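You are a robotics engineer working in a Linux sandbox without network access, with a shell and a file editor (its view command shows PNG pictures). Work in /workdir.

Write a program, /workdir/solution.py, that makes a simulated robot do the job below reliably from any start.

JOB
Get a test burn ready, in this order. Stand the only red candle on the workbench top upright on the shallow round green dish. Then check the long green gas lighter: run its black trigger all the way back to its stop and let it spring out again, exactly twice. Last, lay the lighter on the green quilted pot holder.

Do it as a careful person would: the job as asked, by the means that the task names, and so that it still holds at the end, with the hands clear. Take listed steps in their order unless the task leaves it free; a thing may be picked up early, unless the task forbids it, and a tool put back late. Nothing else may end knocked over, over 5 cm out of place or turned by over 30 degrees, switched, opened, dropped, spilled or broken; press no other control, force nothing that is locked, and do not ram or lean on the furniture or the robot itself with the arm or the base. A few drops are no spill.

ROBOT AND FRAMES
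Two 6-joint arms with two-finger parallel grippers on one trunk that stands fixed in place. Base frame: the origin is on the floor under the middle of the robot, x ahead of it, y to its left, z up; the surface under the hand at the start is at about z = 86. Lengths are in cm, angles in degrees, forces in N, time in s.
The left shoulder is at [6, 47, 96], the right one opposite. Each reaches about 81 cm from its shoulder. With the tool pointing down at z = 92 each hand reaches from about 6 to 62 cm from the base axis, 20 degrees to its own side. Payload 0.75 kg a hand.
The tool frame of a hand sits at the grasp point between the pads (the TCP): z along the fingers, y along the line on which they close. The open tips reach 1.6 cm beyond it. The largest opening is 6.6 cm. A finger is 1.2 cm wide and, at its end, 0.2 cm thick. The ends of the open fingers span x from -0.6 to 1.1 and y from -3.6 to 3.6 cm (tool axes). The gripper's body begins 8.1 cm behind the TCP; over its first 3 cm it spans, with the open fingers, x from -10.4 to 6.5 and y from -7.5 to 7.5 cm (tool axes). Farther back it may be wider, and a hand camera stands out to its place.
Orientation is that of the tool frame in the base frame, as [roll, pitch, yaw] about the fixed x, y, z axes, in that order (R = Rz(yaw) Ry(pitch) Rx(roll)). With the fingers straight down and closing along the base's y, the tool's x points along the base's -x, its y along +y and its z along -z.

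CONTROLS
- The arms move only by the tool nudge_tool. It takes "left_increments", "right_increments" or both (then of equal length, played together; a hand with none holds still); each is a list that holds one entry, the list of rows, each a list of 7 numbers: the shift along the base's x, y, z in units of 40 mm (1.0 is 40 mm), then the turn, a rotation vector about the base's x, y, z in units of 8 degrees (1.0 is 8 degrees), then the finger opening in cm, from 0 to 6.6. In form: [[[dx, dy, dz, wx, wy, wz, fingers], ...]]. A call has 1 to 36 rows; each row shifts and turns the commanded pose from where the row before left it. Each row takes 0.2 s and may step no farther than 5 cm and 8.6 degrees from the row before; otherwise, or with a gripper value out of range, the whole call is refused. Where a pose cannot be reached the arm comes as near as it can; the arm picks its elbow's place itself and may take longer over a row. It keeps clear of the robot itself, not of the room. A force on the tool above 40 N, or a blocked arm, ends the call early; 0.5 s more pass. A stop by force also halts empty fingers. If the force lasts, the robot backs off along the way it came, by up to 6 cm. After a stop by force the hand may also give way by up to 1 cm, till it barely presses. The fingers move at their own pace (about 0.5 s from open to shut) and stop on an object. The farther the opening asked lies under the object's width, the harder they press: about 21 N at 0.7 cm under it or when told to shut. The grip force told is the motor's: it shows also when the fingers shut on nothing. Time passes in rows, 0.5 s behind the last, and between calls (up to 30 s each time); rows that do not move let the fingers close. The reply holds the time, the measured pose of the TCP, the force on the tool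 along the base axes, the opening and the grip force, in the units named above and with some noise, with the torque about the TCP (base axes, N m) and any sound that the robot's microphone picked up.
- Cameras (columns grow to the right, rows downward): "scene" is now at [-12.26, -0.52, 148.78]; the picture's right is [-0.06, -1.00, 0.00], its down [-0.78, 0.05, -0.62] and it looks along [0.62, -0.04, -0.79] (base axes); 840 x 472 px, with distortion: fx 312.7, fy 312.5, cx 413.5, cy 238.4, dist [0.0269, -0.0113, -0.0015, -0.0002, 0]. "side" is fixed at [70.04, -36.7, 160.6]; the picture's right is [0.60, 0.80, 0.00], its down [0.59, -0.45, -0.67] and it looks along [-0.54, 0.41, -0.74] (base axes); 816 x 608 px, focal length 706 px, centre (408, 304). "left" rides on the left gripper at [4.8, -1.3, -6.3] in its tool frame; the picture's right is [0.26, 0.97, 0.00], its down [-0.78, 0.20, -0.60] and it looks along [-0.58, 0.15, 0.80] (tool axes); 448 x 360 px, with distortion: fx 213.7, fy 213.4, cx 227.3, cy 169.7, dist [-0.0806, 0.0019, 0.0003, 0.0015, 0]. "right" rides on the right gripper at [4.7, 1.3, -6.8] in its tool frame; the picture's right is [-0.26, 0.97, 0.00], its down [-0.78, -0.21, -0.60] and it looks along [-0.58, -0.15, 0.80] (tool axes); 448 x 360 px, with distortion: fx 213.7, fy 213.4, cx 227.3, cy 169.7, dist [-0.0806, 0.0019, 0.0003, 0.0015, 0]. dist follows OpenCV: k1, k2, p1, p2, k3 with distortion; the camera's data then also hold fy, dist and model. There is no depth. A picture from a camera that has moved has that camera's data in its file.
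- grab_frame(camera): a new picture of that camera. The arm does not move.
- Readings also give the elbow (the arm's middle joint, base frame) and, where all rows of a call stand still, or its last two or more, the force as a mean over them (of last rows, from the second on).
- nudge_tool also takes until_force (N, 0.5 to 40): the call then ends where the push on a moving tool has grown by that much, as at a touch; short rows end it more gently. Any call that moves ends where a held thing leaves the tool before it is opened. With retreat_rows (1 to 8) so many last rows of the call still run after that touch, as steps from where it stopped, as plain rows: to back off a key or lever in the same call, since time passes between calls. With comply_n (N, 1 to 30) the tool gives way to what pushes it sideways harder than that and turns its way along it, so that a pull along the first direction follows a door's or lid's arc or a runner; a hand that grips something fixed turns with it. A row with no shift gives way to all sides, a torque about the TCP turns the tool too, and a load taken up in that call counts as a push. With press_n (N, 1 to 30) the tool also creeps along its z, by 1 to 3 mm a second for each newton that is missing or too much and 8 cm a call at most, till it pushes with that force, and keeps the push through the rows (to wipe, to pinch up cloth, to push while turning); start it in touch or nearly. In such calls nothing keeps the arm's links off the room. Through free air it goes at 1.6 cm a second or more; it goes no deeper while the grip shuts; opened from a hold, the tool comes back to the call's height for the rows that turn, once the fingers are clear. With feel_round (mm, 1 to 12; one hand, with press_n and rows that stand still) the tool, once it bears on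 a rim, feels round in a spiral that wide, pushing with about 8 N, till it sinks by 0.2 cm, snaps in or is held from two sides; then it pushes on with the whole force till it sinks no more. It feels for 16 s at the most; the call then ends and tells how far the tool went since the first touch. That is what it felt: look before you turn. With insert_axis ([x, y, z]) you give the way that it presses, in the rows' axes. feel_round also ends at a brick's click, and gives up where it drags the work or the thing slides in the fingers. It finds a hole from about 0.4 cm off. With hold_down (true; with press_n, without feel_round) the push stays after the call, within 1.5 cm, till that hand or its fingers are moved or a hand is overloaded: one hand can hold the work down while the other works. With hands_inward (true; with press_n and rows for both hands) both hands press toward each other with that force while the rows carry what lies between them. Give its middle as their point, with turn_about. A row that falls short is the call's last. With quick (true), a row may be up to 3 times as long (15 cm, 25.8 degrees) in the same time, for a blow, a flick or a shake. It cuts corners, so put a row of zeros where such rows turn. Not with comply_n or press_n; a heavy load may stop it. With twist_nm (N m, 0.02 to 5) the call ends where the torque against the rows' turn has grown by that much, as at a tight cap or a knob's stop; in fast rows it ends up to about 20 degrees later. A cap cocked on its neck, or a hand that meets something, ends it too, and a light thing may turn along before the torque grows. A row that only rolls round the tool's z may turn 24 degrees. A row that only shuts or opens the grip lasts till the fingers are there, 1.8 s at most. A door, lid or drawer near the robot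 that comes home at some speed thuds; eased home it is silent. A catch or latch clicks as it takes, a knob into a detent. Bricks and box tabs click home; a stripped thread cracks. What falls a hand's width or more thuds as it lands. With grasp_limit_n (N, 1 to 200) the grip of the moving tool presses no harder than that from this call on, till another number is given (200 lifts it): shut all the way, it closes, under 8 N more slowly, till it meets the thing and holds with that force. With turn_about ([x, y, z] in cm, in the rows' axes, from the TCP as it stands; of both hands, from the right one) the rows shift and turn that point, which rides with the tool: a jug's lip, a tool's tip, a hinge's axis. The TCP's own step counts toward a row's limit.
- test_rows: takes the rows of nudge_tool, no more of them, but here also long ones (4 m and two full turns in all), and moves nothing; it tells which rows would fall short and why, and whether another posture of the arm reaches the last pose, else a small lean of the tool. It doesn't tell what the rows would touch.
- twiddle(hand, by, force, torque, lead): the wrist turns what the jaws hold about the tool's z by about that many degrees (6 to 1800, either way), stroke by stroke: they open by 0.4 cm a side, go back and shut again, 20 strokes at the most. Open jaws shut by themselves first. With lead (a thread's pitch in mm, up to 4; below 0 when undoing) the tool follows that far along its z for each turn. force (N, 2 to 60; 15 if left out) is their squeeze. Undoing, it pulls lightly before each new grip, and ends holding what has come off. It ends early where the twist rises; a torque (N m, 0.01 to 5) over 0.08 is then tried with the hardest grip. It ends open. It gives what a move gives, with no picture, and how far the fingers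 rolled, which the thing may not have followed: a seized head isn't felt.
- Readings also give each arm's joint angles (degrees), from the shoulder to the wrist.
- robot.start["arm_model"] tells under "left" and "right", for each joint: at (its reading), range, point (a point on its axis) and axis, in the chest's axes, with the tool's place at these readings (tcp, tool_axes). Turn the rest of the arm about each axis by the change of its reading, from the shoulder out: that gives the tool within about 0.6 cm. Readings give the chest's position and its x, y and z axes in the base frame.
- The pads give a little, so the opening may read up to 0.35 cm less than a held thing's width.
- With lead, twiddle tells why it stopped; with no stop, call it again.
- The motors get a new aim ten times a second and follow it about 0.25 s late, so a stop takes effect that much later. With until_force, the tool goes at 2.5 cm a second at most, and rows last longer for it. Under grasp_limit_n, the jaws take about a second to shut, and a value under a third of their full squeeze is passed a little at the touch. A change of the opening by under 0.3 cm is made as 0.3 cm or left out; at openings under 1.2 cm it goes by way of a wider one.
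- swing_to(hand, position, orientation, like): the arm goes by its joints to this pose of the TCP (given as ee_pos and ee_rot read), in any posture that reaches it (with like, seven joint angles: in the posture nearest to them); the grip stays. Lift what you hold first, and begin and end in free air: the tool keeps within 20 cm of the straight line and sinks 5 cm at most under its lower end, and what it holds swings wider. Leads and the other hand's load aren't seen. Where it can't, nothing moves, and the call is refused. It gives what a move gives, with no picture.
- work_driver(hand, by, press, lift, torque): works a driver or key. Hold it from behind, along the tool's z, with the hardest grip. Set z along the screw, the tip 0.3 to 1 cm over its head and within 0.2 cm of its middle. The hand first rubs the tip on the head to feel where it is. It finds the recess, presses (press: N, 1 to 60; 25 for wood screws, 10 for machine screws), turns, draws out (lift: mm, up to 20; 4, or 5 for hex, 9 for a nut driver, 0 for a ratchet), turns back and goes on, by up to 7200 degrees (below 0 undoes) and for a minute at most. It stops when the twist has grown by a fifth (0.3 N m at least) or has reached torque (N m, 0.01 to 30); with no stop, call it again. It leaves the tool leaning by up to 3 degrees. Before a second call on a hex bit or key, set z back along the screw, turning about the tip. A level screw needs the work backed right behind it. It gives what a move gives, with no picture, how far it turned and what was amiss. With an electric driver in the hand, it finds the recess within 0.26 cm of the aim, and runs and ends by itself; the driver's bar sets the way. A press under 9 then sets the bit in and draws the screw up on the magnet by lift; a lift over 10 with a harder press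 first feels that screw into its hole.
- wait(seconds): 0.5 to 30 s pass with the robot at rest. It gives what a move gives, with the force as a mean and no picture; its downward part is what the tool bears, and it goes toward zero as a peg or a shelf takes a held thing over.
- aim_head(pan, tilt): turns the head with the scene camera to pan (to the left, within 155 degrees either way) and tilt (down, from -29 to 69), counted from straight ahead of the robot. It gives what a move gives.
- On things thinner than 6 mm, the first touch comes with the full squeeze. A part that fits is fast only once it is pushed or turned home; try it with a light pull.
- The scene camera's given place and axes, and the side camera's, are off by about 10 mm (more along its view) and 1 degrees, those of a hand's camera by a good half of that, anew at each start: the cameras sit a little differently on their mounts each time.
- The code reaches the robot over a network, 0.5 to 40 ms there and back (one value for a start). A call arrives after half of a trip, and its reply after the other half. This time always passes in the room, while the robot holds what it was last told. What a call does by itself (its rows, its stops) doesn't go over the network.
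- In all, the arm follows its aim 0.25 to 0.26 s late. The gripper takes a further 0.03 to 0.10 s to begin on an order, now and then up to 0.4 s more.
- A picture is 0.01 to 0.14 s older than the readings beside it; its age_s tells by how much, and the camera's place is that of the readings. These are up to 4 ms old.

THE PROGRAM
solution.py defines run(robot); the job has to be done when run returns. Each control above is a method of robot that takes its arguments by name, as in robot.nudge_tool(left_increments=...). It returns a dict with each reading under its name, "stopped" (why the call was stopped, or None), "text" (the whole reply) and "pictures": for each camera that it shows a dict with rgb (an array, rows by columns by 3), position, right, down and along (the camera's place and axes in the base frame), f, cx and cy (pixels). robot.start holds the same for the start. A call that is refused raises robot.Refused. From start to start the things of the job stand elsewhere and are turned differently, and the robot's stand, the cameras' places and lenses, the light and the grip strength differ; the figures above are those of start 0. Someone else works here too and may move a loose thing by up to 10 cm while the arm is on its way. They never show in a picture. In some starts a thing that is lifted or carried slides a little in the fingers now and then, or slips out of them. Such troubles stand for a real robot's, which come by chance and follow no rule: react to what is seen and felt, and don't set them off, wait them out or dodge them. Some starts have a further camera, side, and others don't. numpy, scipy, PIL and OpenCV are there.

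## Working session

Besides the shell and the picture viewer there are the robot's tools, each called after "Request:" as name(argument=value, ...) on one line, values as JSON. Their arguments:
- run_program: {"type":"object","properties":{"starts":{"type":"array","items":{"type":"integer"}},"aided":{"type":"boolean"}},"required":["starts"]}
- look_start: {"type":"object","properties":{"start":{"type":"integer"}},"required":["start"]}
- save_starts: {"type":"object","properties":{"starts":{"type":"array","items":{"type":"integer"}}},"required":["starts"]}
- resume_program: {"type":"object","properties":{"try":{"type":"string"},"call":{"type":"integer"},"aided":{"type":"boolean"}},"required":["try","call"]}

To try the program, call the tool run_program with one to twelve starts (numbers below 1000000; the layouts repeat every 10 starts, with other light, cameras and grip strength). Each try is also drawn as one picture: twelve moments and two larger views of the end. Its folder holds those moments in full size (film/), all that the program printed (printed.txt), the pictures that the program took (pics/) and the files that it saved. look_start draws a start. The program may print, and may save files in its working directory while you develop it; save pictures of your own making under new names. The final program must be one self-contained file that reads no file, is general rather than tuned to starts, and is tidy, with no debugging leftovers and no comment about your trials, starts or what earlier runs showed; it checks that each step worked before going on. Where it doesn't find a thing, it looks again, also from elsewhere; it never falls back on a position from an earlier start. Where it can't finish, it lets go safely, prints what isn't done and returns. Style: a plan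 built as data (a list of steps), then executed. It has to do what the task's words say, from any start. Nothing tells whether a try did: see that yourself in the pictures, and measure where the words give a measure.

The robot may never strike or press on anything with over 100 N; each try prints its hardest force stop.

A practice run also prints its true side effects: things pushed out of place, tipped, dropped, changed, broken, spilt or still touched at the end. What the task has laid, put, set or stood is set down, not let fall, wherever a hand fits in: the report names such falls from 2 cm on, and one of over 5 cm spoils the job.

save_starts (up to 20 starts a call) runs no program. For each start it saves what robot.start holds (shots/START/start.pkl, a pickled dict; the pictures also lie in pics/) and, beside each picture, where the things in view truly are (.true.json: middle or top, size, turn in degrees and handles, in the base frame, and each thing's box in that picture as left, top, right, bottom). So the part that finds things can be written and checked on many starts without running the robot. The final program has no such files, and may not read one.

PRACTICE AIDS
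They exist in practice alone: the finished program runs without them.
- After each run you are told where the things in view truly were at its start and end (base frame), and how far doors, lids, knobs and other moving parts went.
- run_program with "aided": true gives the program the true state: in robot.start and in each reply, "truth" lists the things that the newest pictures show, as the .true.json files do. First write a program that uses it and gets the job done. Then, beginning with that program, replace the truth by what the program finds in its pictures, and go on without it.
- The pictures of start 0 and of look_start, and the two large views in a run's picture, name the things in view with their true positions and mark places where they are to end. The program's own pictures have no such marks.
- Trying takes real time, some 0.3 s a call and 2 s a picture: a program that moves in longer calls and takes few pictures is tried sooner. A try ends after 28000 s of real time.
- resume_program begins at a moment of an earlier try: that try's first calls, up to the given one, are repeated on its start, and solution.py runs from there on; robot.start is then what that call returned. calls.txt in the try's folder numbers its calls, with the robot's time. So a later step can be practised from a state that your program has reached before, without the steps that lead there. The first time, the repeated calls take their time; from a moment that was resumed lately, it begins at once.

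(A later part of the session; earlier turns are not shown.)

View /workdir/v/scene0.png

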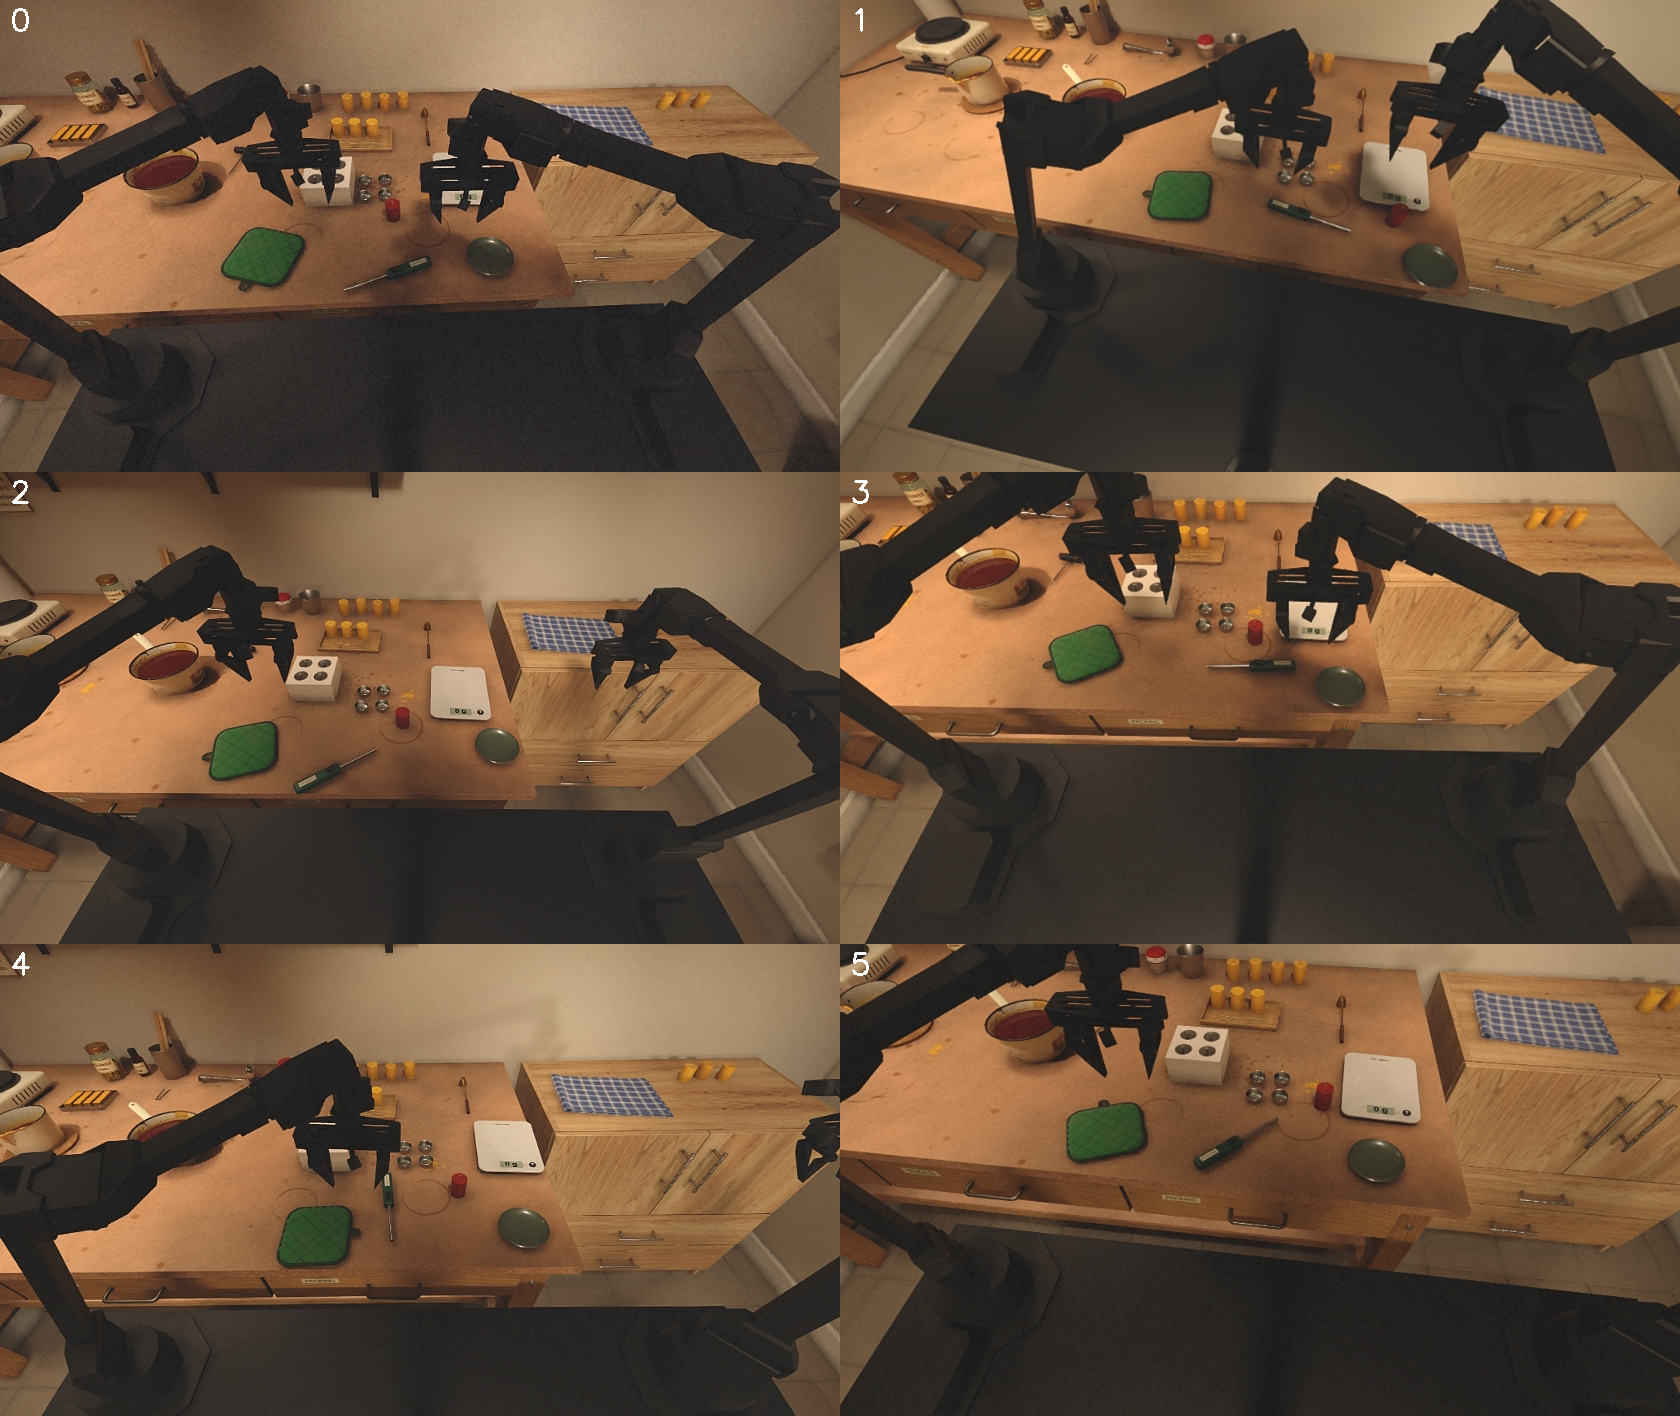

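View /workdir/v/scene1.png

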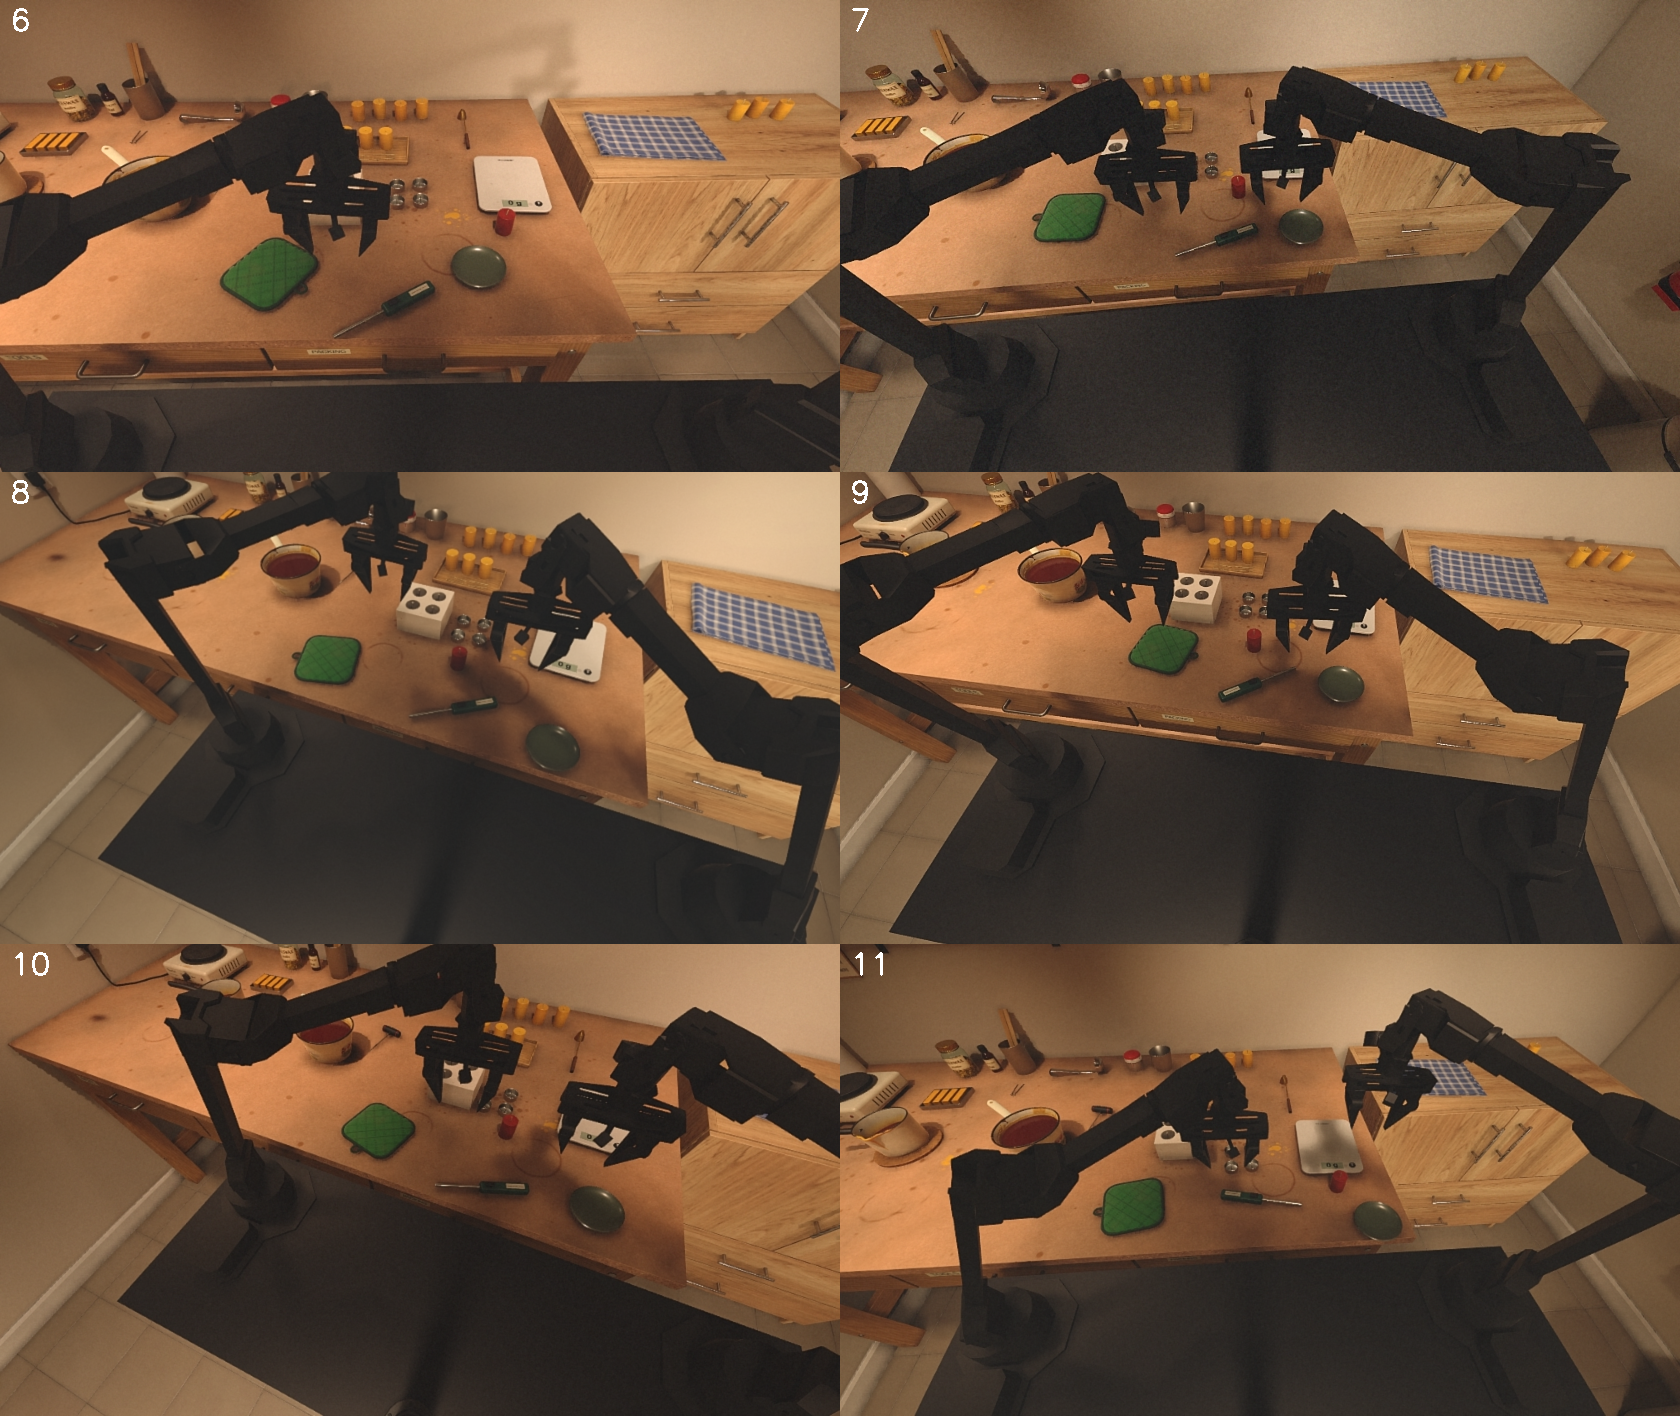

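View /workdir/v/side0.png

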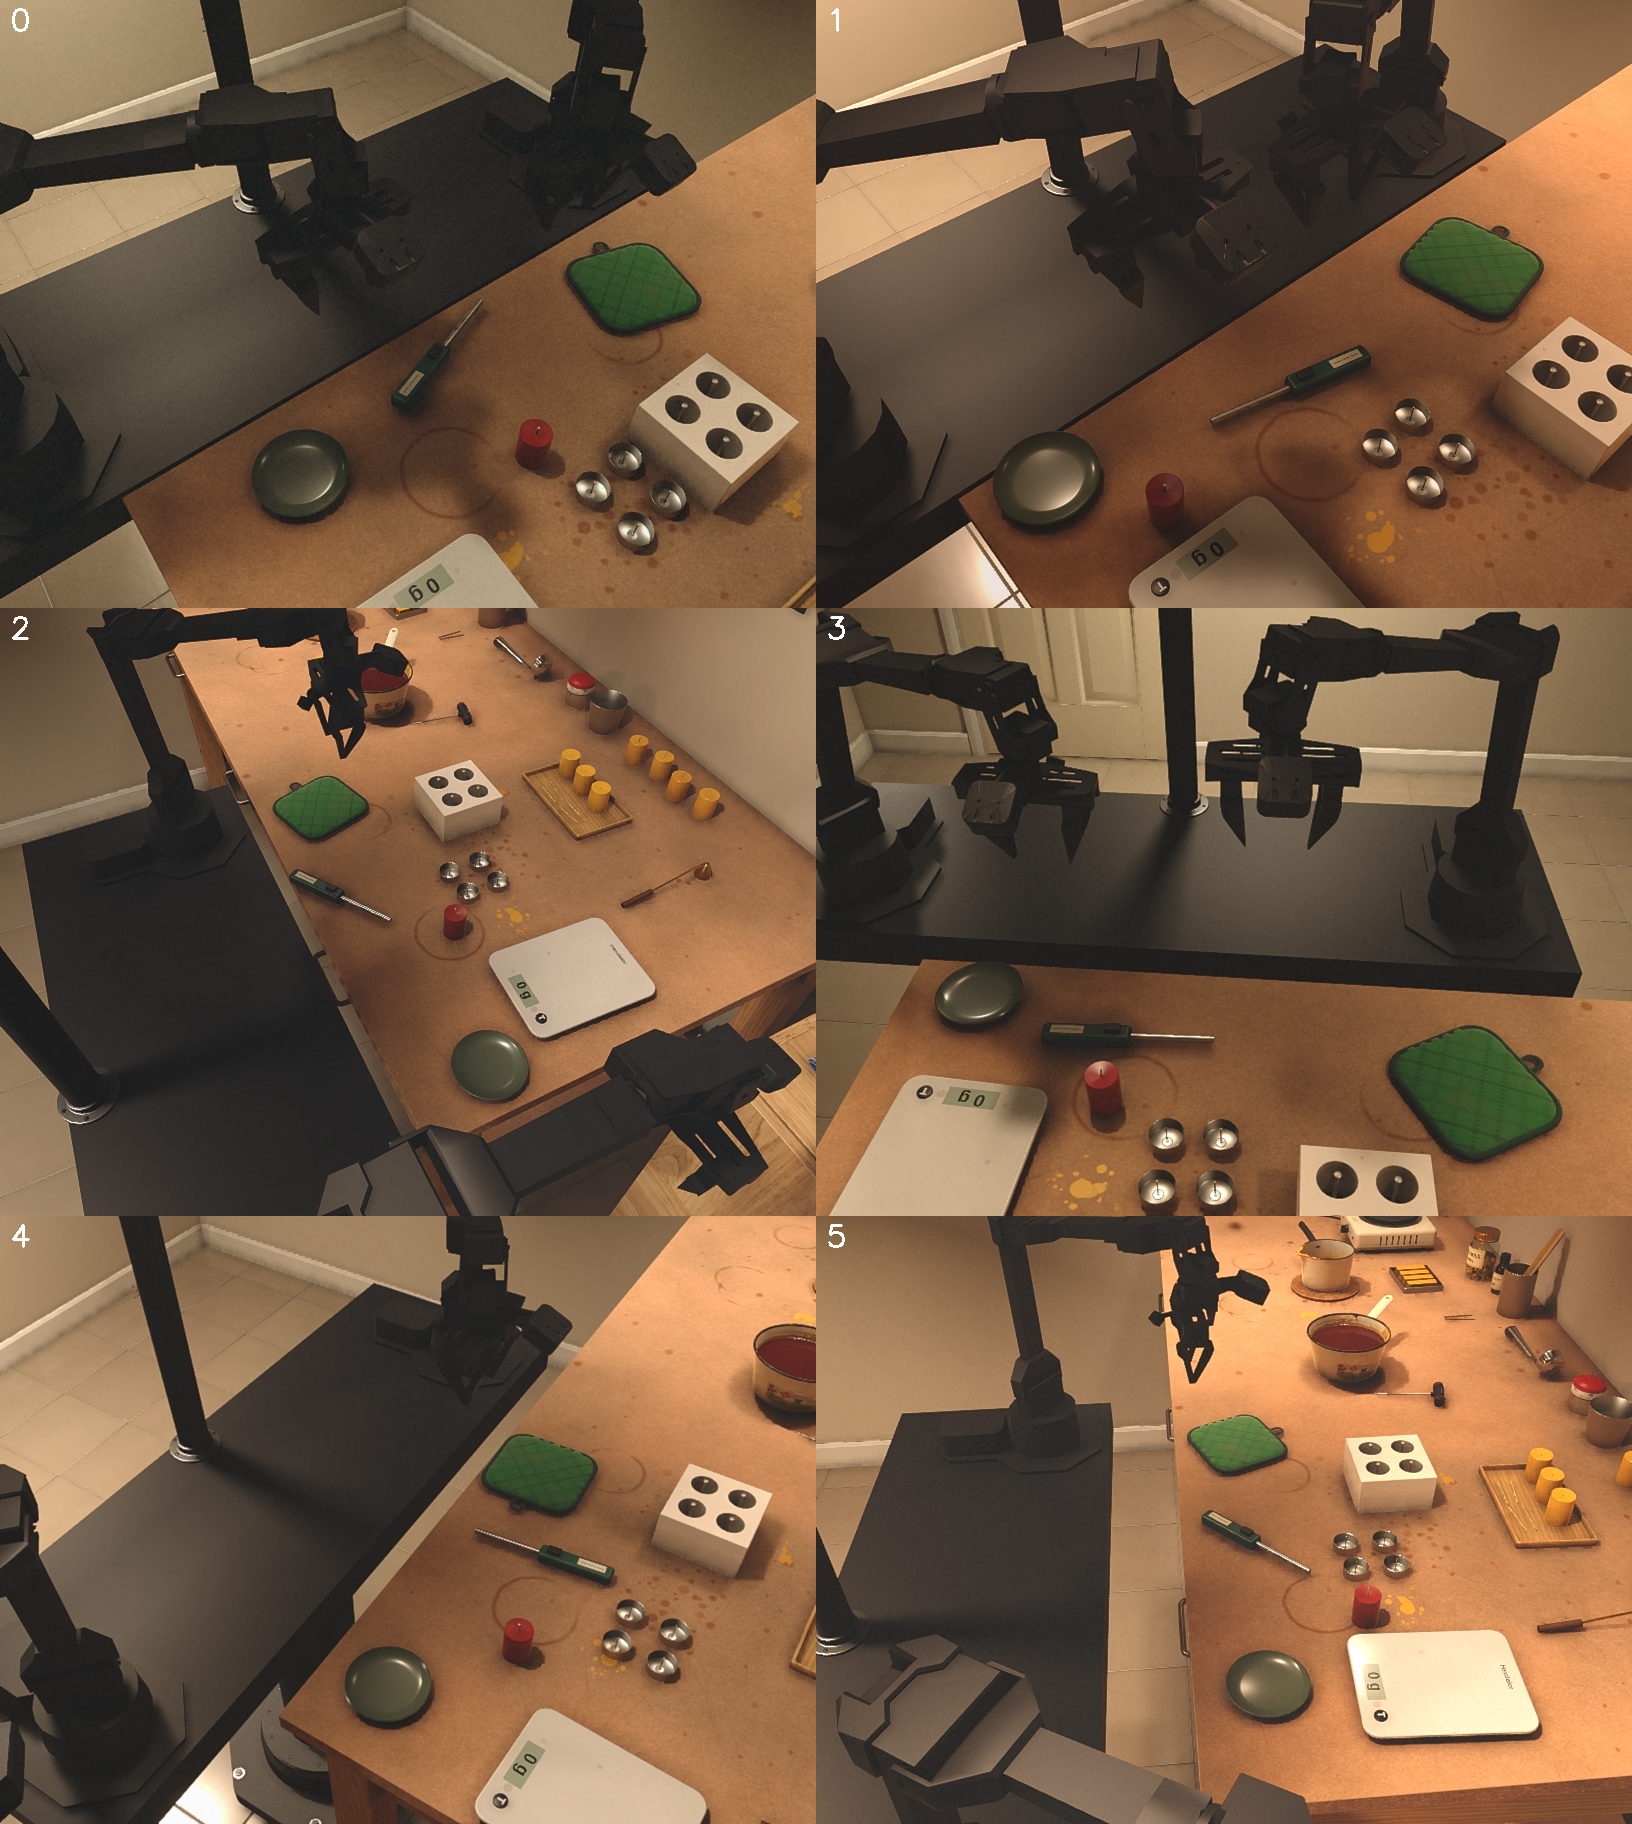

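```bash
cd /workdir; python3 -c "
import json,glob
for i in range(20):
    d={}
    for f in glob.glob(f'shots/{i}/pics/*.true.json'):
        for t in json.load(open(f))['things']: d[t['name']]=t
    print(i)
    for n in ['red candle','candle dish','long gas lighter','lighter trigger','pot holder']:
        t=d.get(n)
        if t and (i<10 or i==13): print('  ',n,{k:v for k,v in t.items() if k not in('name','box','tilt','moves')})
    print('  ',[n for n in d if n not in ['red candle','candle dish','long gas lighter','lighter trigger','pot holder']]) if i<10 else 0
"
```

```text
0
   red candle {'centre': [44.3, 0.7, 89.2], 'size': [3.8, 3.8, 6.4], 'yaw': 28.0, 'foot_top_z': [86.0, 92.4]}
   candle dish {'centre': [30.1, -22.3, 86.8], 'size': [11.2, 10.9, 1.5], 'yaw': -101.0, 'foot_top_z': [86.0, 87.5]}
   long gas lighter {'centre': [26.0, 1.9, 87.0], 'size': [2.6, 21.0, 2.0], 'yaw': 19.0, 'foot_top_z': [86.0, 88.0]}
   lighter trigger {'centre': [26.6, 0.3, 88.4], 'handles': [[26.6, 0.3, 88.8]], 'axis': [0.0, 0.0, -1.0], 'now': -0.0, 'shut_open': [0.0, 0.5]}
   pot holder {'centre': [32.0, 31.9, 86.6], 'size': [15.2, 16.6, 1.2], 'yaw': 73.0, 'foot_top_z': [86.0, 87.2]}
   ['nail', 'wicked tealight cup', 'silicone candle mould', 'kitchen scale tare button', 'kitchen scale']
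1
   red candle {'centre': [35.8, -24.5, 89.2], 'size': [3.8, 3.8, 6.4], 'yaw': -10.0, 'foot_top_z': [86.0, 92.4]}
   candle dish {'centre': [24.5, -31.7, 86.8], 'size': [11.2, 10.9, 1.5], 'yaw': -179.0, 'foot_top_z': [86.0, 87.5]}
   long gas lighter {'centre': [32.8, -3.9, 87.0], 'size': [2.6, 21.0, 2.0], 'yaw': 167.0, 'foot_top_z': [86.0, 88.0]}
   lighter trigger {'centre': [33.2, -2.2, 88.4], 'handles': [[33.2, -2.2, 88.8]], 'axis': [0.0, 0.0, -1.0], 'now': -0.0, 'shut_open': [0.0, 0.5]}
   pot holder {'centre': [33.4, 30.0, 86.6], 'size': [15.2, 16.6, 1.2], 'yaw': 10.0, 'foot_top_z': [86.0, 87.2]}
   ['wicked tealight cup', 'kitchen scale tare button', 'nail', 'kitchen scale', 'silicone candle mould', 'packing drawer']
2
   red candle {'centre': [40.7, 1.6, 89.2], 'size': [3.8, 3.8, 6.4], 'yaw': -141.0, 'foot_top_z': [86.0, 92.4]}
   candle dish {'centre': [33.2, -22.9, 86.8], 'size': [11.2, 10.9, 1.5], 'yaw': 177.0, 'foot_top_z': [86.0, 87.5]}
   long gas lighter {'centre': [26.1, 16.8, 87.0], 'size': [2.6, 21.0, 2.0], 'yaw': -147.0, 'foot_top_z': [86.0, 88.0]}
   lighter trigger {'centre': [25.1, 18.3, 88.4], 'handles': [[25.1, 18.3, 88.8]], 'axis': [0.0, 0.0, -1.0], 'now': -0.0, 'shut_open': [0.0, 0.5]}
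   pot holder {'centre': [31.5, 42.4, 86.6], 'size': [15.2, 16.6, 1.2], 'yaw': 16.0, 'foot_top_z': [86.0, 87.2]}
   ['kitchen scale tare button', 'wicked tealight cup', 'silicone candle mould', 'kitchen scale', 'packing drawer']
3
   red candle {'centre': [46.4, 0.1, 89.2], 'size': [3.8, 3.8, 6.4], 'yaw': 80.0, 'foot_top_z': [86.0, 92.4]}
   candle dish {'centre': [31.6, -19.4, 86.8], 'size': [11.2, 10.9, 1.5], 'yaw': 133.0, 'foot_top_z': [86.0, 87.5]}
   long gas lighter {'centre': [37.2, 0.9, 87.0], 'size': [2.6, 21.0, 2.0], 'yaw': 2.0, 'foot_top_z': [86.0, 88.0]}
   lighter trigger {'centre': [37.3, -0.8, 88.4], 'handles': [[37.3, -0.8, 88.8]], 'axis': [0.0, 0.0, -1.0], 'now': -0.0, 'shut_open': [0.0, 0.5]}
   pot holder {'centre': [40.4, 42.5, 86.6], 'size': [15.2, 16.6, 1.2], 'yaw': 29.0, 'foot_top_z': [86.0, 87.2]}
   ['kitchen scale tare button', 'wicked tealight cup', 'nail', 'kitchen scale', 'second mould cavity', 'silicone candle mould', 'first mould cavity']
4
   red candle {'centre': [46.0, -10.9, 89.2], 'size': [3.8, 3.8, 6.4], 'yaw': -139.0, 'foot_top_z': [86.0, 92.4]}
   candle dish {'centre': [34.5, -24.4, 86.8], 'size': [11.2, 10.9, 1.5], 'yaw': -19.0, 'foot_top_z': [86.0, 87.5]}
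   long gas lighter {'centre': [41.6, 6.0, 87.0], 'size': [2.6, 21.0, 2.0], 'yaw': 96.0, 'foot_top_z': [86.0, 88.0]}
   lighter trigger {'centre': [43.3, 6.2, 88.4], 'handles': [[43.3, 6.2, 88.8]], 'axis': [0.0, 0.0, -1.0], 'now': -0.0, 'shut_open': [0.0, 0.5]}
   pot holder {'centre': [33.6, 20.7, 86.6], 'size': [15.2, 16.6, 1.2], 'yaw': -178.0, 'foot_top_z': [86.0, 87.2]}
   ['nail', 'wicked tealight cup', 'silicone candle mould', 'packing drawer']
5
   red candle {'centre': [55.2, -7.0, 89.2], 'size': [3.8, 3.8, 6.4], 'yaw': 96.0, 'foot_top_z': [86.0, 92.4]}
   candle dish {'centre': [39.8, -18.0, 86.8], 'size': [11.2, 10.9, 1.5], 'yaw': -97.0, 'foot_top_z': [86.0, 87.5]}
   long gas lighter {'centre': [41.5, 10.2, 87.0], 'size': [2.6, 21.0, 2.0], 'yaw': -135.0, 'foot_top_z': [86.0, 88.0]}
   lighter trigger {'centre': [40.3, 11.4, 88.4], 'handles': [[40.3, 11.4, 88.8]], 'axis': [0.0, 0.0, -1.0], 'now': -0.0, 'shut_open': [0.0, 0.5]}
   pot holder {'centre': [42.5, 39.2, 86.6], 'size': [15.2, 16.6, 1.2], 'yaw': -67.0, 'foot_top_z': [86.0, 87.2]}
   ['wicked tealight cup', 'silicone candle mould']
6
   red candle {'centre': [51.6, -20.7, 89.2], 'size': [3.8, 3.8, 6.4], 'yaw': -88.0, 'foot_top_z': [86.0, 92.4]}
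   candle dish {'centre': [40.5, -13.6, 86.8], 'size': [11.2, 10.9, 1.5], 'yaw': -83.0, 'foot_top_z': [86.0, 87.5]}
   long gas lighter {'centre': [30.3, 5.0, 87.0], 'size': [2.6, 21.0, 2.0], 'yaw': 31.0, 'foot_top_z': [86.0, 88.0]}
   lighter trigger {'centre': [31.2, 3.6, 88.4], 'handles': [[31.2, 3.6, 88.8]], 'axis': [0.0, 0.0, -1.0], 'now': -0.0, 'shut_open': [0.0, 0.5]}
   pot holder {'centre': [39.7, 28.0, 86.6], 'size': [15.2, 16.6, 1.2], 'yaw': 147.0, 'foot_top_z': [86.0, 87.2]}
   ['nail', 'second mould cavity', 'first mould cavity', 'silicone candle mould', 'wicked tealight cup', 'fourth mould cavity', 'packing drawer']
7
   red candle {'centre': [48.3, -2.6, 89.2], 'size': [3.8, 3.8, 6.4], 'yaw': 32.0, 'foot_top_z': [86.0, 92.4]}
   candle dish {'centre': [34.7, -17.4, 86.8], 'size': [11.2, 10.9, 1.5], 'yaw': -122.0, 'foot_top_z': [86.0, 87.5]}
   long gas lighter {'centre': [32.2, 3.7, 87.0], 'size': [2.6, 21.0, 2.0], 'yaw': 18.0, 'foot_top_z': [86.0, 88.0]}
   lighter trigger {'centre': [32.7, 2.1, 88.4], 'handles': [[32.7, 2.1, 88.8]], 'axis': [0.0, 0.0, -1.0], 'now': -0.0, 'shut_open': [0.0, 0.5]}
   pot holder {'centre': [44.2, 42.4, 86.6], 'size': [15.2, 16.6, 1.2], 'yaw': -3.0, 'foot_top_z': [86.0, 87.2]}
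   ['kitchen scale tare button', 'wicked tealight cup', 'nail', 'second mould cavity', 'packing drawer', 'first mould cavity', 'silicone candle mould', 'kitchen scale']
8
   red candle {'centre': [42.0, 9.7, 89.2], 'size': [3.8, 3.8, 6.4], 'yaw': 126.0, 'foot_top_z': [86.0, 92.4]}
   candle dish {'centre': [25.8, -15.7, 86.8], 'size': [11.2, 10.9, 1.5], 'yaw': 128.0, 'foot_top_z': [86.0, 87.5]}
   long gas lighter {'centre': [28.1, 6.9, 87.0], 'size': [2.6, 21.0, 2.0], 'yaw': 31.0, 'foot_top_z': [86.0, 88.0]}
   lighter trigger {'centre': [29.0, 5.4, 88.4], 'handles': [[29.0, 5.4, 88.8]], 'axis': [0.0, 0.0, -1.0], 'now': -0.0, 'shut_open': [0.0, 0.5]}
   pot holder {'centre': [32.3, 43.0, 86.6], 'size': [15.2, 16.6, 1.2], 'yaw': 13.0, 'foot_top_z': [86.0, 87.2]}
   ['nail', 'silicone candle mould', 'wicked tealight cup', 'kitchen scale tare button', 'kitchen scale']
9
   red candle {'centre': [46.7, 9.1, 89.2], 'size': [3.8, 3.8, 6.4], 'yaw': 27.0, 'foot_top_z': [86.0, 92.4]}
   candle dish {'centre': [36.9, -13.8, 86.8], 'size': [11.2, 10.9, 1.5], 'yaw': 168.0, 'foot_top_z': [86.0, 87.5]}
   long gas lighter {'centre': [34.5, 6.2, 87.0], 'size': [2.6, 21.0, 2.0], 'yaw': -145.0, 'foot_top_z': [86.0, 88.0]}
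   lighter trigger {'centre': [33.5, 7.6, 88.4], 'handles': [[33.5, 7.6, 88.8]], 'axis': [0.0, 0.0, -1.0], 'now': -0.0, 'shut_open': [0.0, 0.5]}
   pot holder {'centre': [42.5, 31.6, 86.6], 'size': [15.2, 16.6, 1.2], 'yaw': 170.0, 'foot_top_z': [86.0, 87.2]}
   ['nail', 'silicone candle mould', 'wicked tealight cup', 'kitchen scale tare button', 'packing drawer', 'kitchen scale']
10
11
12
13
   red candle {'centre': [46.4, 0.1, 89.2], 'size': [3.8, 3.8, 6.4], 'yaw': 80.0, 'foot_top_z': [86.0, 92.4]}
   candle dish {'centre': [31.6, -19.4, 86.8], 'size': [11.2, 10.9, 1.5], 'yaw': 133.0, 'foot_top_z': [86.0, 87.5]}
   long gas lighter {'centre': [37.2, 0.9, 87.0], 'size': [2.6, 21.0, 2.0], 'yaw': 2.0, 'foot_top_z': [86.0, 88.0]}
   lighter trigger {'centre': [37.3, -0.8, 88.4], 'handles': [[37.3, -0.8, 88.8]], 'axis': [0.0, 0.0, -1.0], 'now': -0.0, 'shut_open': [0.0, 0.5]}
   pot holder {'centre': [40.4, 42.5, 86.6], 'size': [15.2, 16.6, 1.2], 'yaw': 29.0, 'foot_top_z': [86.0, 87.2]}
14
15
16
17
18
19
```

```bash
cd /workdir; python3 -c "
import pickle, numpy as np, cv2, json
ims=[]
for i in [0,1,3,4,10,11,13,14]:
    s=pickle.load(open(f'shots/{i}/start.pkl','rb'))
    im=s['pictures']['side']['rgb'][:,:,::-1].copy()
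    t=[t for t in json.load(open(f'shots/{i}/pics/000_side.true.json'))['things'] if t['name']=='long gas lighter'][0]
    b=t['box'];c=((b[0]+b[2])/2,(b[1]+b[3])/2)
    ims.append(cv2.resize(cv2.getRectSubPix(im,(190,100),c),None,fx=3.5,fy=3.5,interpolation=cv2.INTER_CUBIC))
im=np.vstack([np.hstack(ims[j:j+2]) for j in range(0,6,2)])
cv2.imwrite('v/a.png',(255*(im/255.)**0.7).astype('uint8'))
ims=[]
for i in range(6):
    s=pickle.load(open(f'shots/{i}/start.pkl','rb'))
    ims+= [s['pictures'][c]['rgb'][:,:,::-1] for c in ['left','right']]
cv2.imwrite('v/b.png',np.vstack([np.hstack(ims[j:j+4]) for j in range(0,12,4)]))
for i in range(20):
    s=pickle.load(open(f'shots/{i}/start.pkl','rb'))
    p=s['pictures']
    print(i,s['left_ee_pos'],s['left_ee_rot'],s['right_ee_pos'],s['right_ee_rot'],s['head pan, tilt'],p['scene']['position'],p['scene']['f'],p['left']['f'],p['right']['f'],s['chest position'],s['arm_model']['left']['point'][1], 'side' in p)
"
```

```text
0 [31.64, 16.02, 107.36] [179.3, -0.5, 180.0] [26.15, -12.59, 107.42] [-179.4, -0.4, 180.0] [-3.5, 51.8] [-12.26  -0.52 148.78] 312.7 213.7 213.7 [0.01, 0.01, 96.01] [6.0, 47.0, 0.0] True
1 [28.53, 5.44, 107.27] [179.3, -0.4, -180.0] [30.43, -18.2, 111.68] [-179.4, -0.5, -180.0] [11.1, 58.9] [-13.27   1.45 147.79] 305.5 213.7 213.7 [-0.02, -0.0, 96.0] [6.0, 47.0, 0.0] True
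2 [32.07, 26.93, 111.68] [179.6, -0.4, 179.9] [39.56, -46.95, 103.57] [-180.0, -0.7, 179.9] [0.2, 48.9] [-1.1900e+01  2.0000e-02  1.4922e+02] 300.4 213.7 213.7 [-0.02, -0.01, 96.01] [6.0, 47.0, 0.0] True
3 [30.51, 17.96, 112.65] [179.6, -0.5, 179.9] [27.57, -9.06, 107.31] [-179.2, -0.4, -179.9] [2.3, 56.4] [-12.81   0.31 148.12] 328.5 213.7 213.7 [-0.0, -0.0, 96.01] [6.0, 47.0, 0.0] True
4 [27.38, 9.68, 109.92] [179.3, -0.4, 179.9] [32.46, -72.08, 106.04] [178.5, -1.7, -180.0] [-0.6, 44.8] [-1.1480e+01 -1.0000e-01  1.4987e+02] 344.9 213.7 213.7 [-0.0, 0.0, 95.99] [6.0, 47.0, 0.0] True
5 [33.29, 25.43, 110.76] [179.5, -0.5, -180.0] [36.74, -66.71, 106.06] [178.9, -1.8, 180.0] [6.9, 55.4] [-12.73   0.97 148.27] 397.2 213.7 213.7 [-0.0, 0.0, 95.99] [6.0, 47.0, 0.0] True
6 [27.08, 10.52, 107.48] [179.5, -0.3, 179.9] [32.6, -71.98, 106.3] [178.5, -1.6, 180.0] [-0.7, 45.9] [-1.1590e+01 -1.1000e-01  1.4968e+02] 384.7 213.7 213.7 [-0.0, -0.0, 95.97] [6.0, 47.0, 0.0] True
7 [26.3, 12.34, 107.38] [179.4, -0.4, 180.0] [27.07, -10.52, 107.43] [-179.4, -0.3, 180.0] [-5.1, 53.5] [-12.47  -0.73 148.54] 314.1 213.7 213.7 [-0.0, -0.01, 95.98] [6.0, 47.0, 0.0] True
8 [37.89, 26.29, 107.48] [179.6, -0.5, -180.0] [28.89, -2.38, 107.28] [-179.2, -0.4, -179.9] [19.5, 57.4] [-13.38   2.6  147.99] 314.5 213.7 213.7 [-0.01, 0.02, 96.02] [6.0, 47.0, 0.0] True
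9 [31.4, 27.7, 107.55] [179.7, -0.4, -180.0] [28.73, -4.07, 107.28] [-179.3, -0.5, -179.9] [8.6, 57.4] [-13.03   1.16 147.99] 314.3 213.7 213.7 [0.01, 0.01, 96.0] [6.0, 47.0, 0.0] True
10 [27.1, 10.47, 109.96] [179.2, -0.4, 179.9] [26.16, -12.65, 107.44] [-179.5, -0.4, -180.0] [21.5, 58.2] [-13.57   2.81 147.89] 306.4 213.7 213.7 [-0.0, 0.0, 96.0] [6.0, 47.0, 0.0] True
11 [28.79, 4.03, 107.27] [179.2, -0.4, -180.0] [33.19, -25.52, 111.48] [-179.5, -0.5, -180.0] [-2.5, 51.3] [-12.19  -0.36 148.85] 298.0 213.7 213.7 [0.0, -0.0, 96.01] [6.0, 47.0, 0.0] True
12 [34.78, 37.0, 114.13] [179.8, -0.6, 179.9] [29.03, -1.16, 107.27] [-179.2, -0.4, 180.0] [3.3, 60.0] [-13.3    0.42 147.64] 370.9 213.7 213.7 [0.01, -0.0, 96.0] [6.0, 47.0, 0.0] True
13 [26.19, 12.46, 107.49] [179.5, -0.4, 180.0] [27.79, -8.27, 107.32] [-179.2, -0.4, -180.0] [20.1, 49.4] [-12.5    3.   149.14] 357.7 213.7 213.7 [0.0, -0.01, 96.01] [6.0, 47.0, 0.0] True
14 [27.32, 9.84, 107.41] [179.4, -0.4, 179.9] [27.4, -9.38, 107.44] [-179.5, -0.4, -179.9] [-8.1, 53.8] [-12.57  -1.15 148.49] 397.3 213.7 213.7 [-0.02, 0.01, 96.0] [6.0, 47.0, 0.0] True
15 [31.09, 17.05, 107.43] [179.4, -0.4, -180.0] [36.72, -66.73, 106.06] [178.9, -1.8, -180.0] [0.8, 55.1] [-1.265e+01  1.200e-01  1.483e+02] 385.6 213.7 213.7 [-0.01, 0.0, 96.0] [6.0, 47.0, 0.0] True
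16 [26.17, 12.51, 112.63] [179.5, -0.3, 179.9] [32.65, -72.02, 109.41] [178.6, -1.6, -179.9] [-8.3, 43.2] [-11.43  -1.35 150.12] 296.0 213.7 213.7 [-0.01, -0.0, 95.99] [6.0, 47.0, 0.0] True
17 [30.75, 17.66, 112.09] [179.4, -0.5, 179.9] [35.62, -68.3, 106.02] [178.9, -1.8, 180.0] [20.3, 57.3] [-13.4    2.71 148.  ] 331.9 213.7 213.7 [-0.0, -0.02, 96.01] [6.0, 47.0, 0.0] True
18 [42.05, 34.39, 107.5] [179.7, -0.6, -180.0] [28.33, -6.27, 110.28] [-179.3, -0.4, 180.0] [26.6, 60.0] [-14.06   3.32 147.65] 340.2 213.7 213.7 [-0.01, -0.02, 96.01] [6.0, 47.0, 0.0] True
19 [35.55, 22.16, 107.52] [179.6, -0.5, 180.0] [28.74, -4.08, 109.73] [-179.3, -0.5, -179.9] [26.9, 60.6] [-14.16   3.32 147.56] 303.9 213.7 213.7 [-0.01, -0.01, 96.01] [6.0, 47.0, 0.0] True
```

View /workdir/v/a.png

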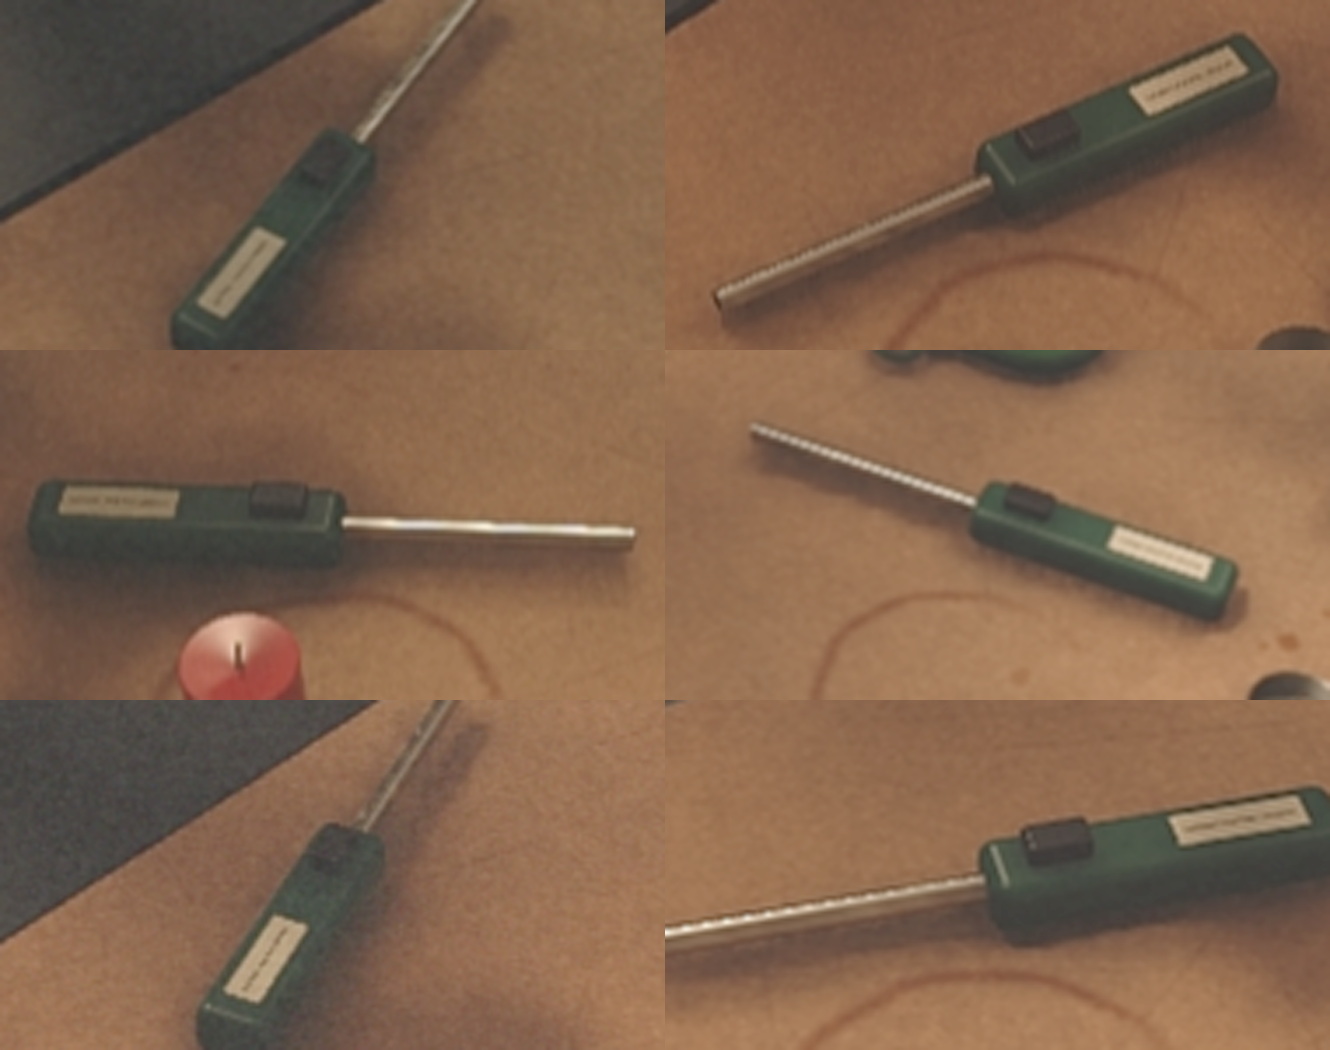

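View /workdir/v/b.png

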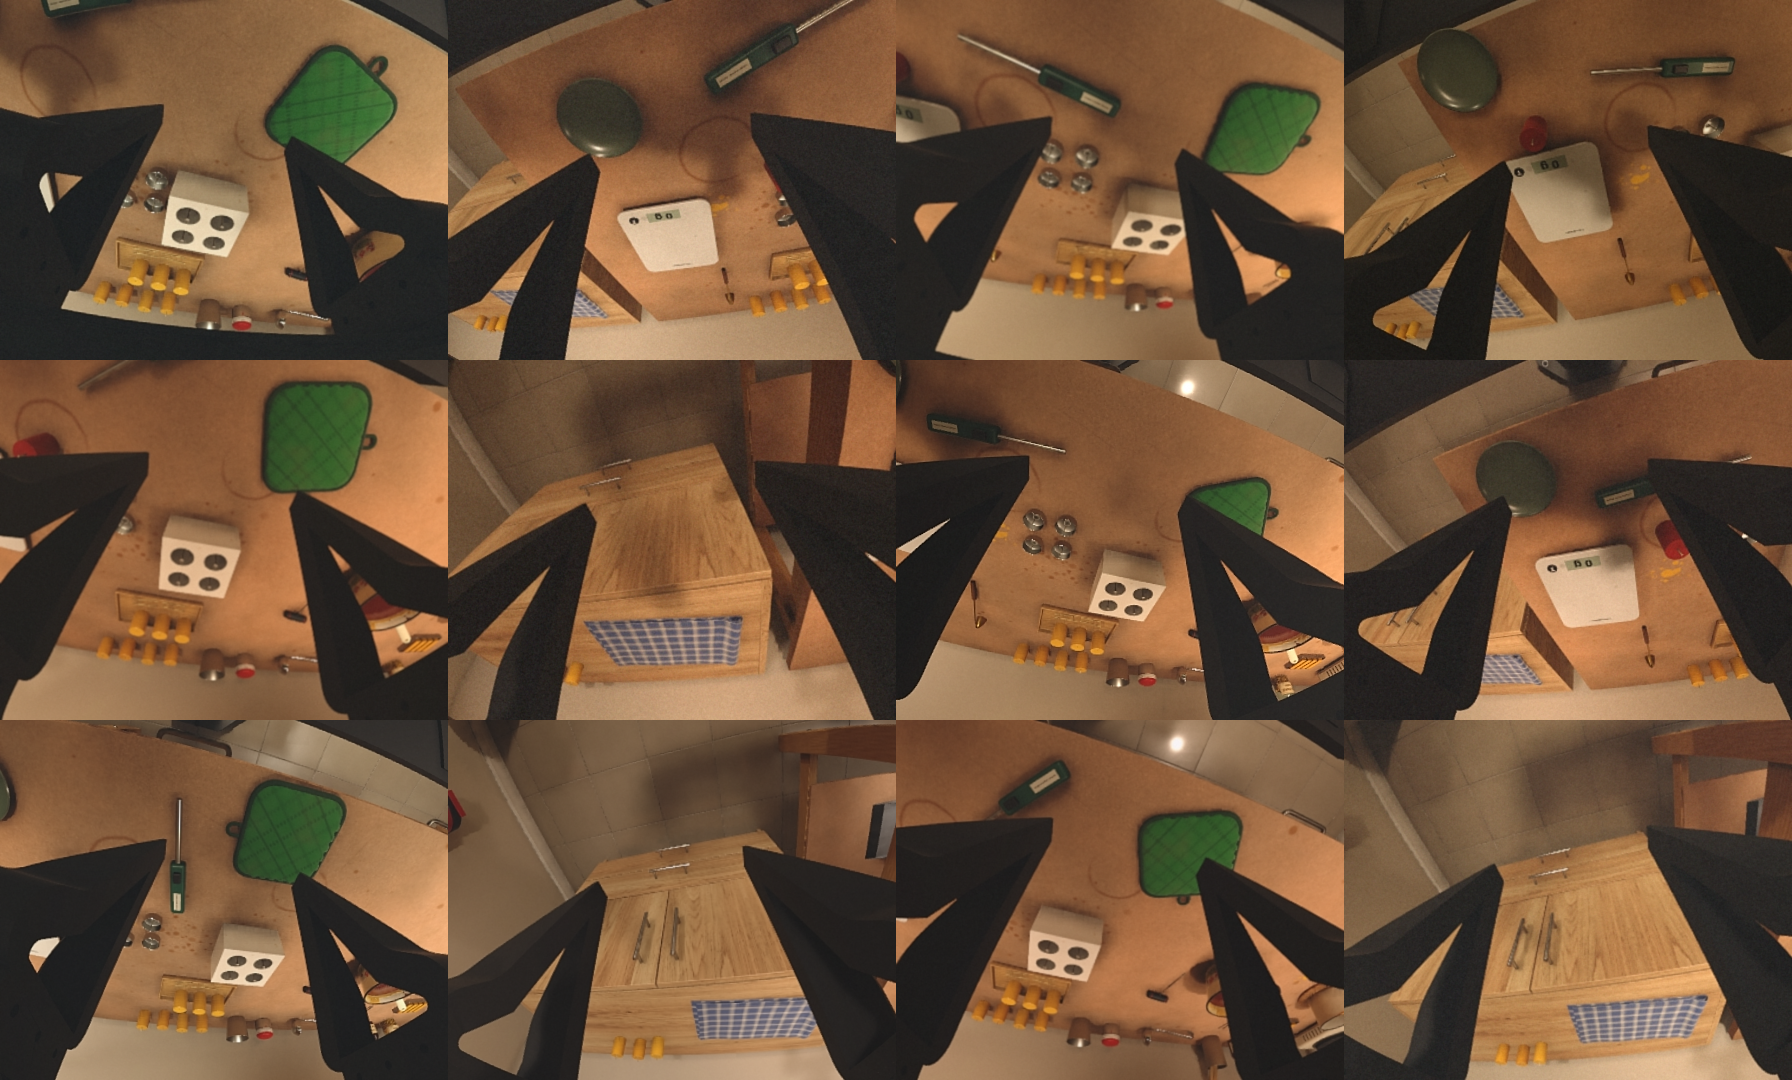

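```bash
cd /workdir; cat > solution.py <<'EOF'
import numpy as np, pickle
from scipy.spatial.transform import Rotation as Rot
LOG=[]
def run(robot):
    def show(tag,r,h):
        tr=[t.get('now') for t in r.get('truth',{}).get('things',[]) if t['name']=='lighter trigger'] if isinstance(r.get('truth'),dict) else [t.get('now') for t in r.get('truth') or [] if t['name']=='lighter trigger']
        print(tag,r['t'],r[h+'_ee_pos'],r[h+'_ee_rot'],r[h+'_ft_force'],r[h+'_opening'],r[h+'_gripper_force'],r['stopped'],list(r['pictures']),tr)
        LOG.append((tag,r))
    def nudge(h,rows,**k):
        r=robot.nudge_tool(**{h+'_increments':[[list(map(float,x)) for x in rows]]},**k); return r
    print(type(robot.start['truth']), str(robot.start['truth'])[:600])
    r=nudge('left',[[0,0,0,0,0,0,6.6]]); show('zero',r,'left'); print(r['text']); print(list(r))
    r=nudge('left',[[0,0,0,0,0,0,6.6]]*3); show('zero',r,'left'); print(r['text']);print(list(r))
    r=robot.grab_frame(camera='left'); print(r['text']); print(list(r)); print(str(r['truth'])[:500])
    for i in range(4):
        r=nudge('left',[[0,0,.05,0,0,0,6.6]]); show('up2mm',r,'left')
    for i in range(6):
        r=nudge('left',[[0,0,-.05,0,0,0,6.6]]); show('dn2mm',r,'left')
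    for d in ([1,0,0],[-1,0,0],[0,1,0],[0,-1,0],[0,0,1],[0,0,-1]):
        r=nudge('left',[d+[0,0,0,6.6]]); show(str(d),r,'left')
    r=robot.test_rows(left_increments=[[[0,-15,-4,0,0,0,6.6]]]); print(r)
    r=robot.test_rows(left_increments=[[[0,-1,-4,0,0,0,6.6]]]); print({k:v for k,v in r.items() if k!='truth'})
    r=nudge('left',[[0,1,0,0,0,0,6.6]]*11); show('side',r,'left')
    r=nudge('left',[[0,0,-1,0,0,0,6.6]]*3); show('side',r,'left')
    for o in (6.6,5,3.5,2,1,0):
        r=robot.nudge_tool(left_increments=[[[0,0,0,0,0,0,o]]],right_increments=[[[0,0,0,0,0,0,o]]]); show('open',r,'left')
        for c in ('left','right'):
            LOG.append(('pic',robot.grab_frame(camera=c)))
    r=robot.aim_head(pan=0,tilt=52); print(r['text'],list(r['pictures']))
    pickle.dump(LOG,open('log.pkl','wb'))
EOF
```

```text
(no output)
```

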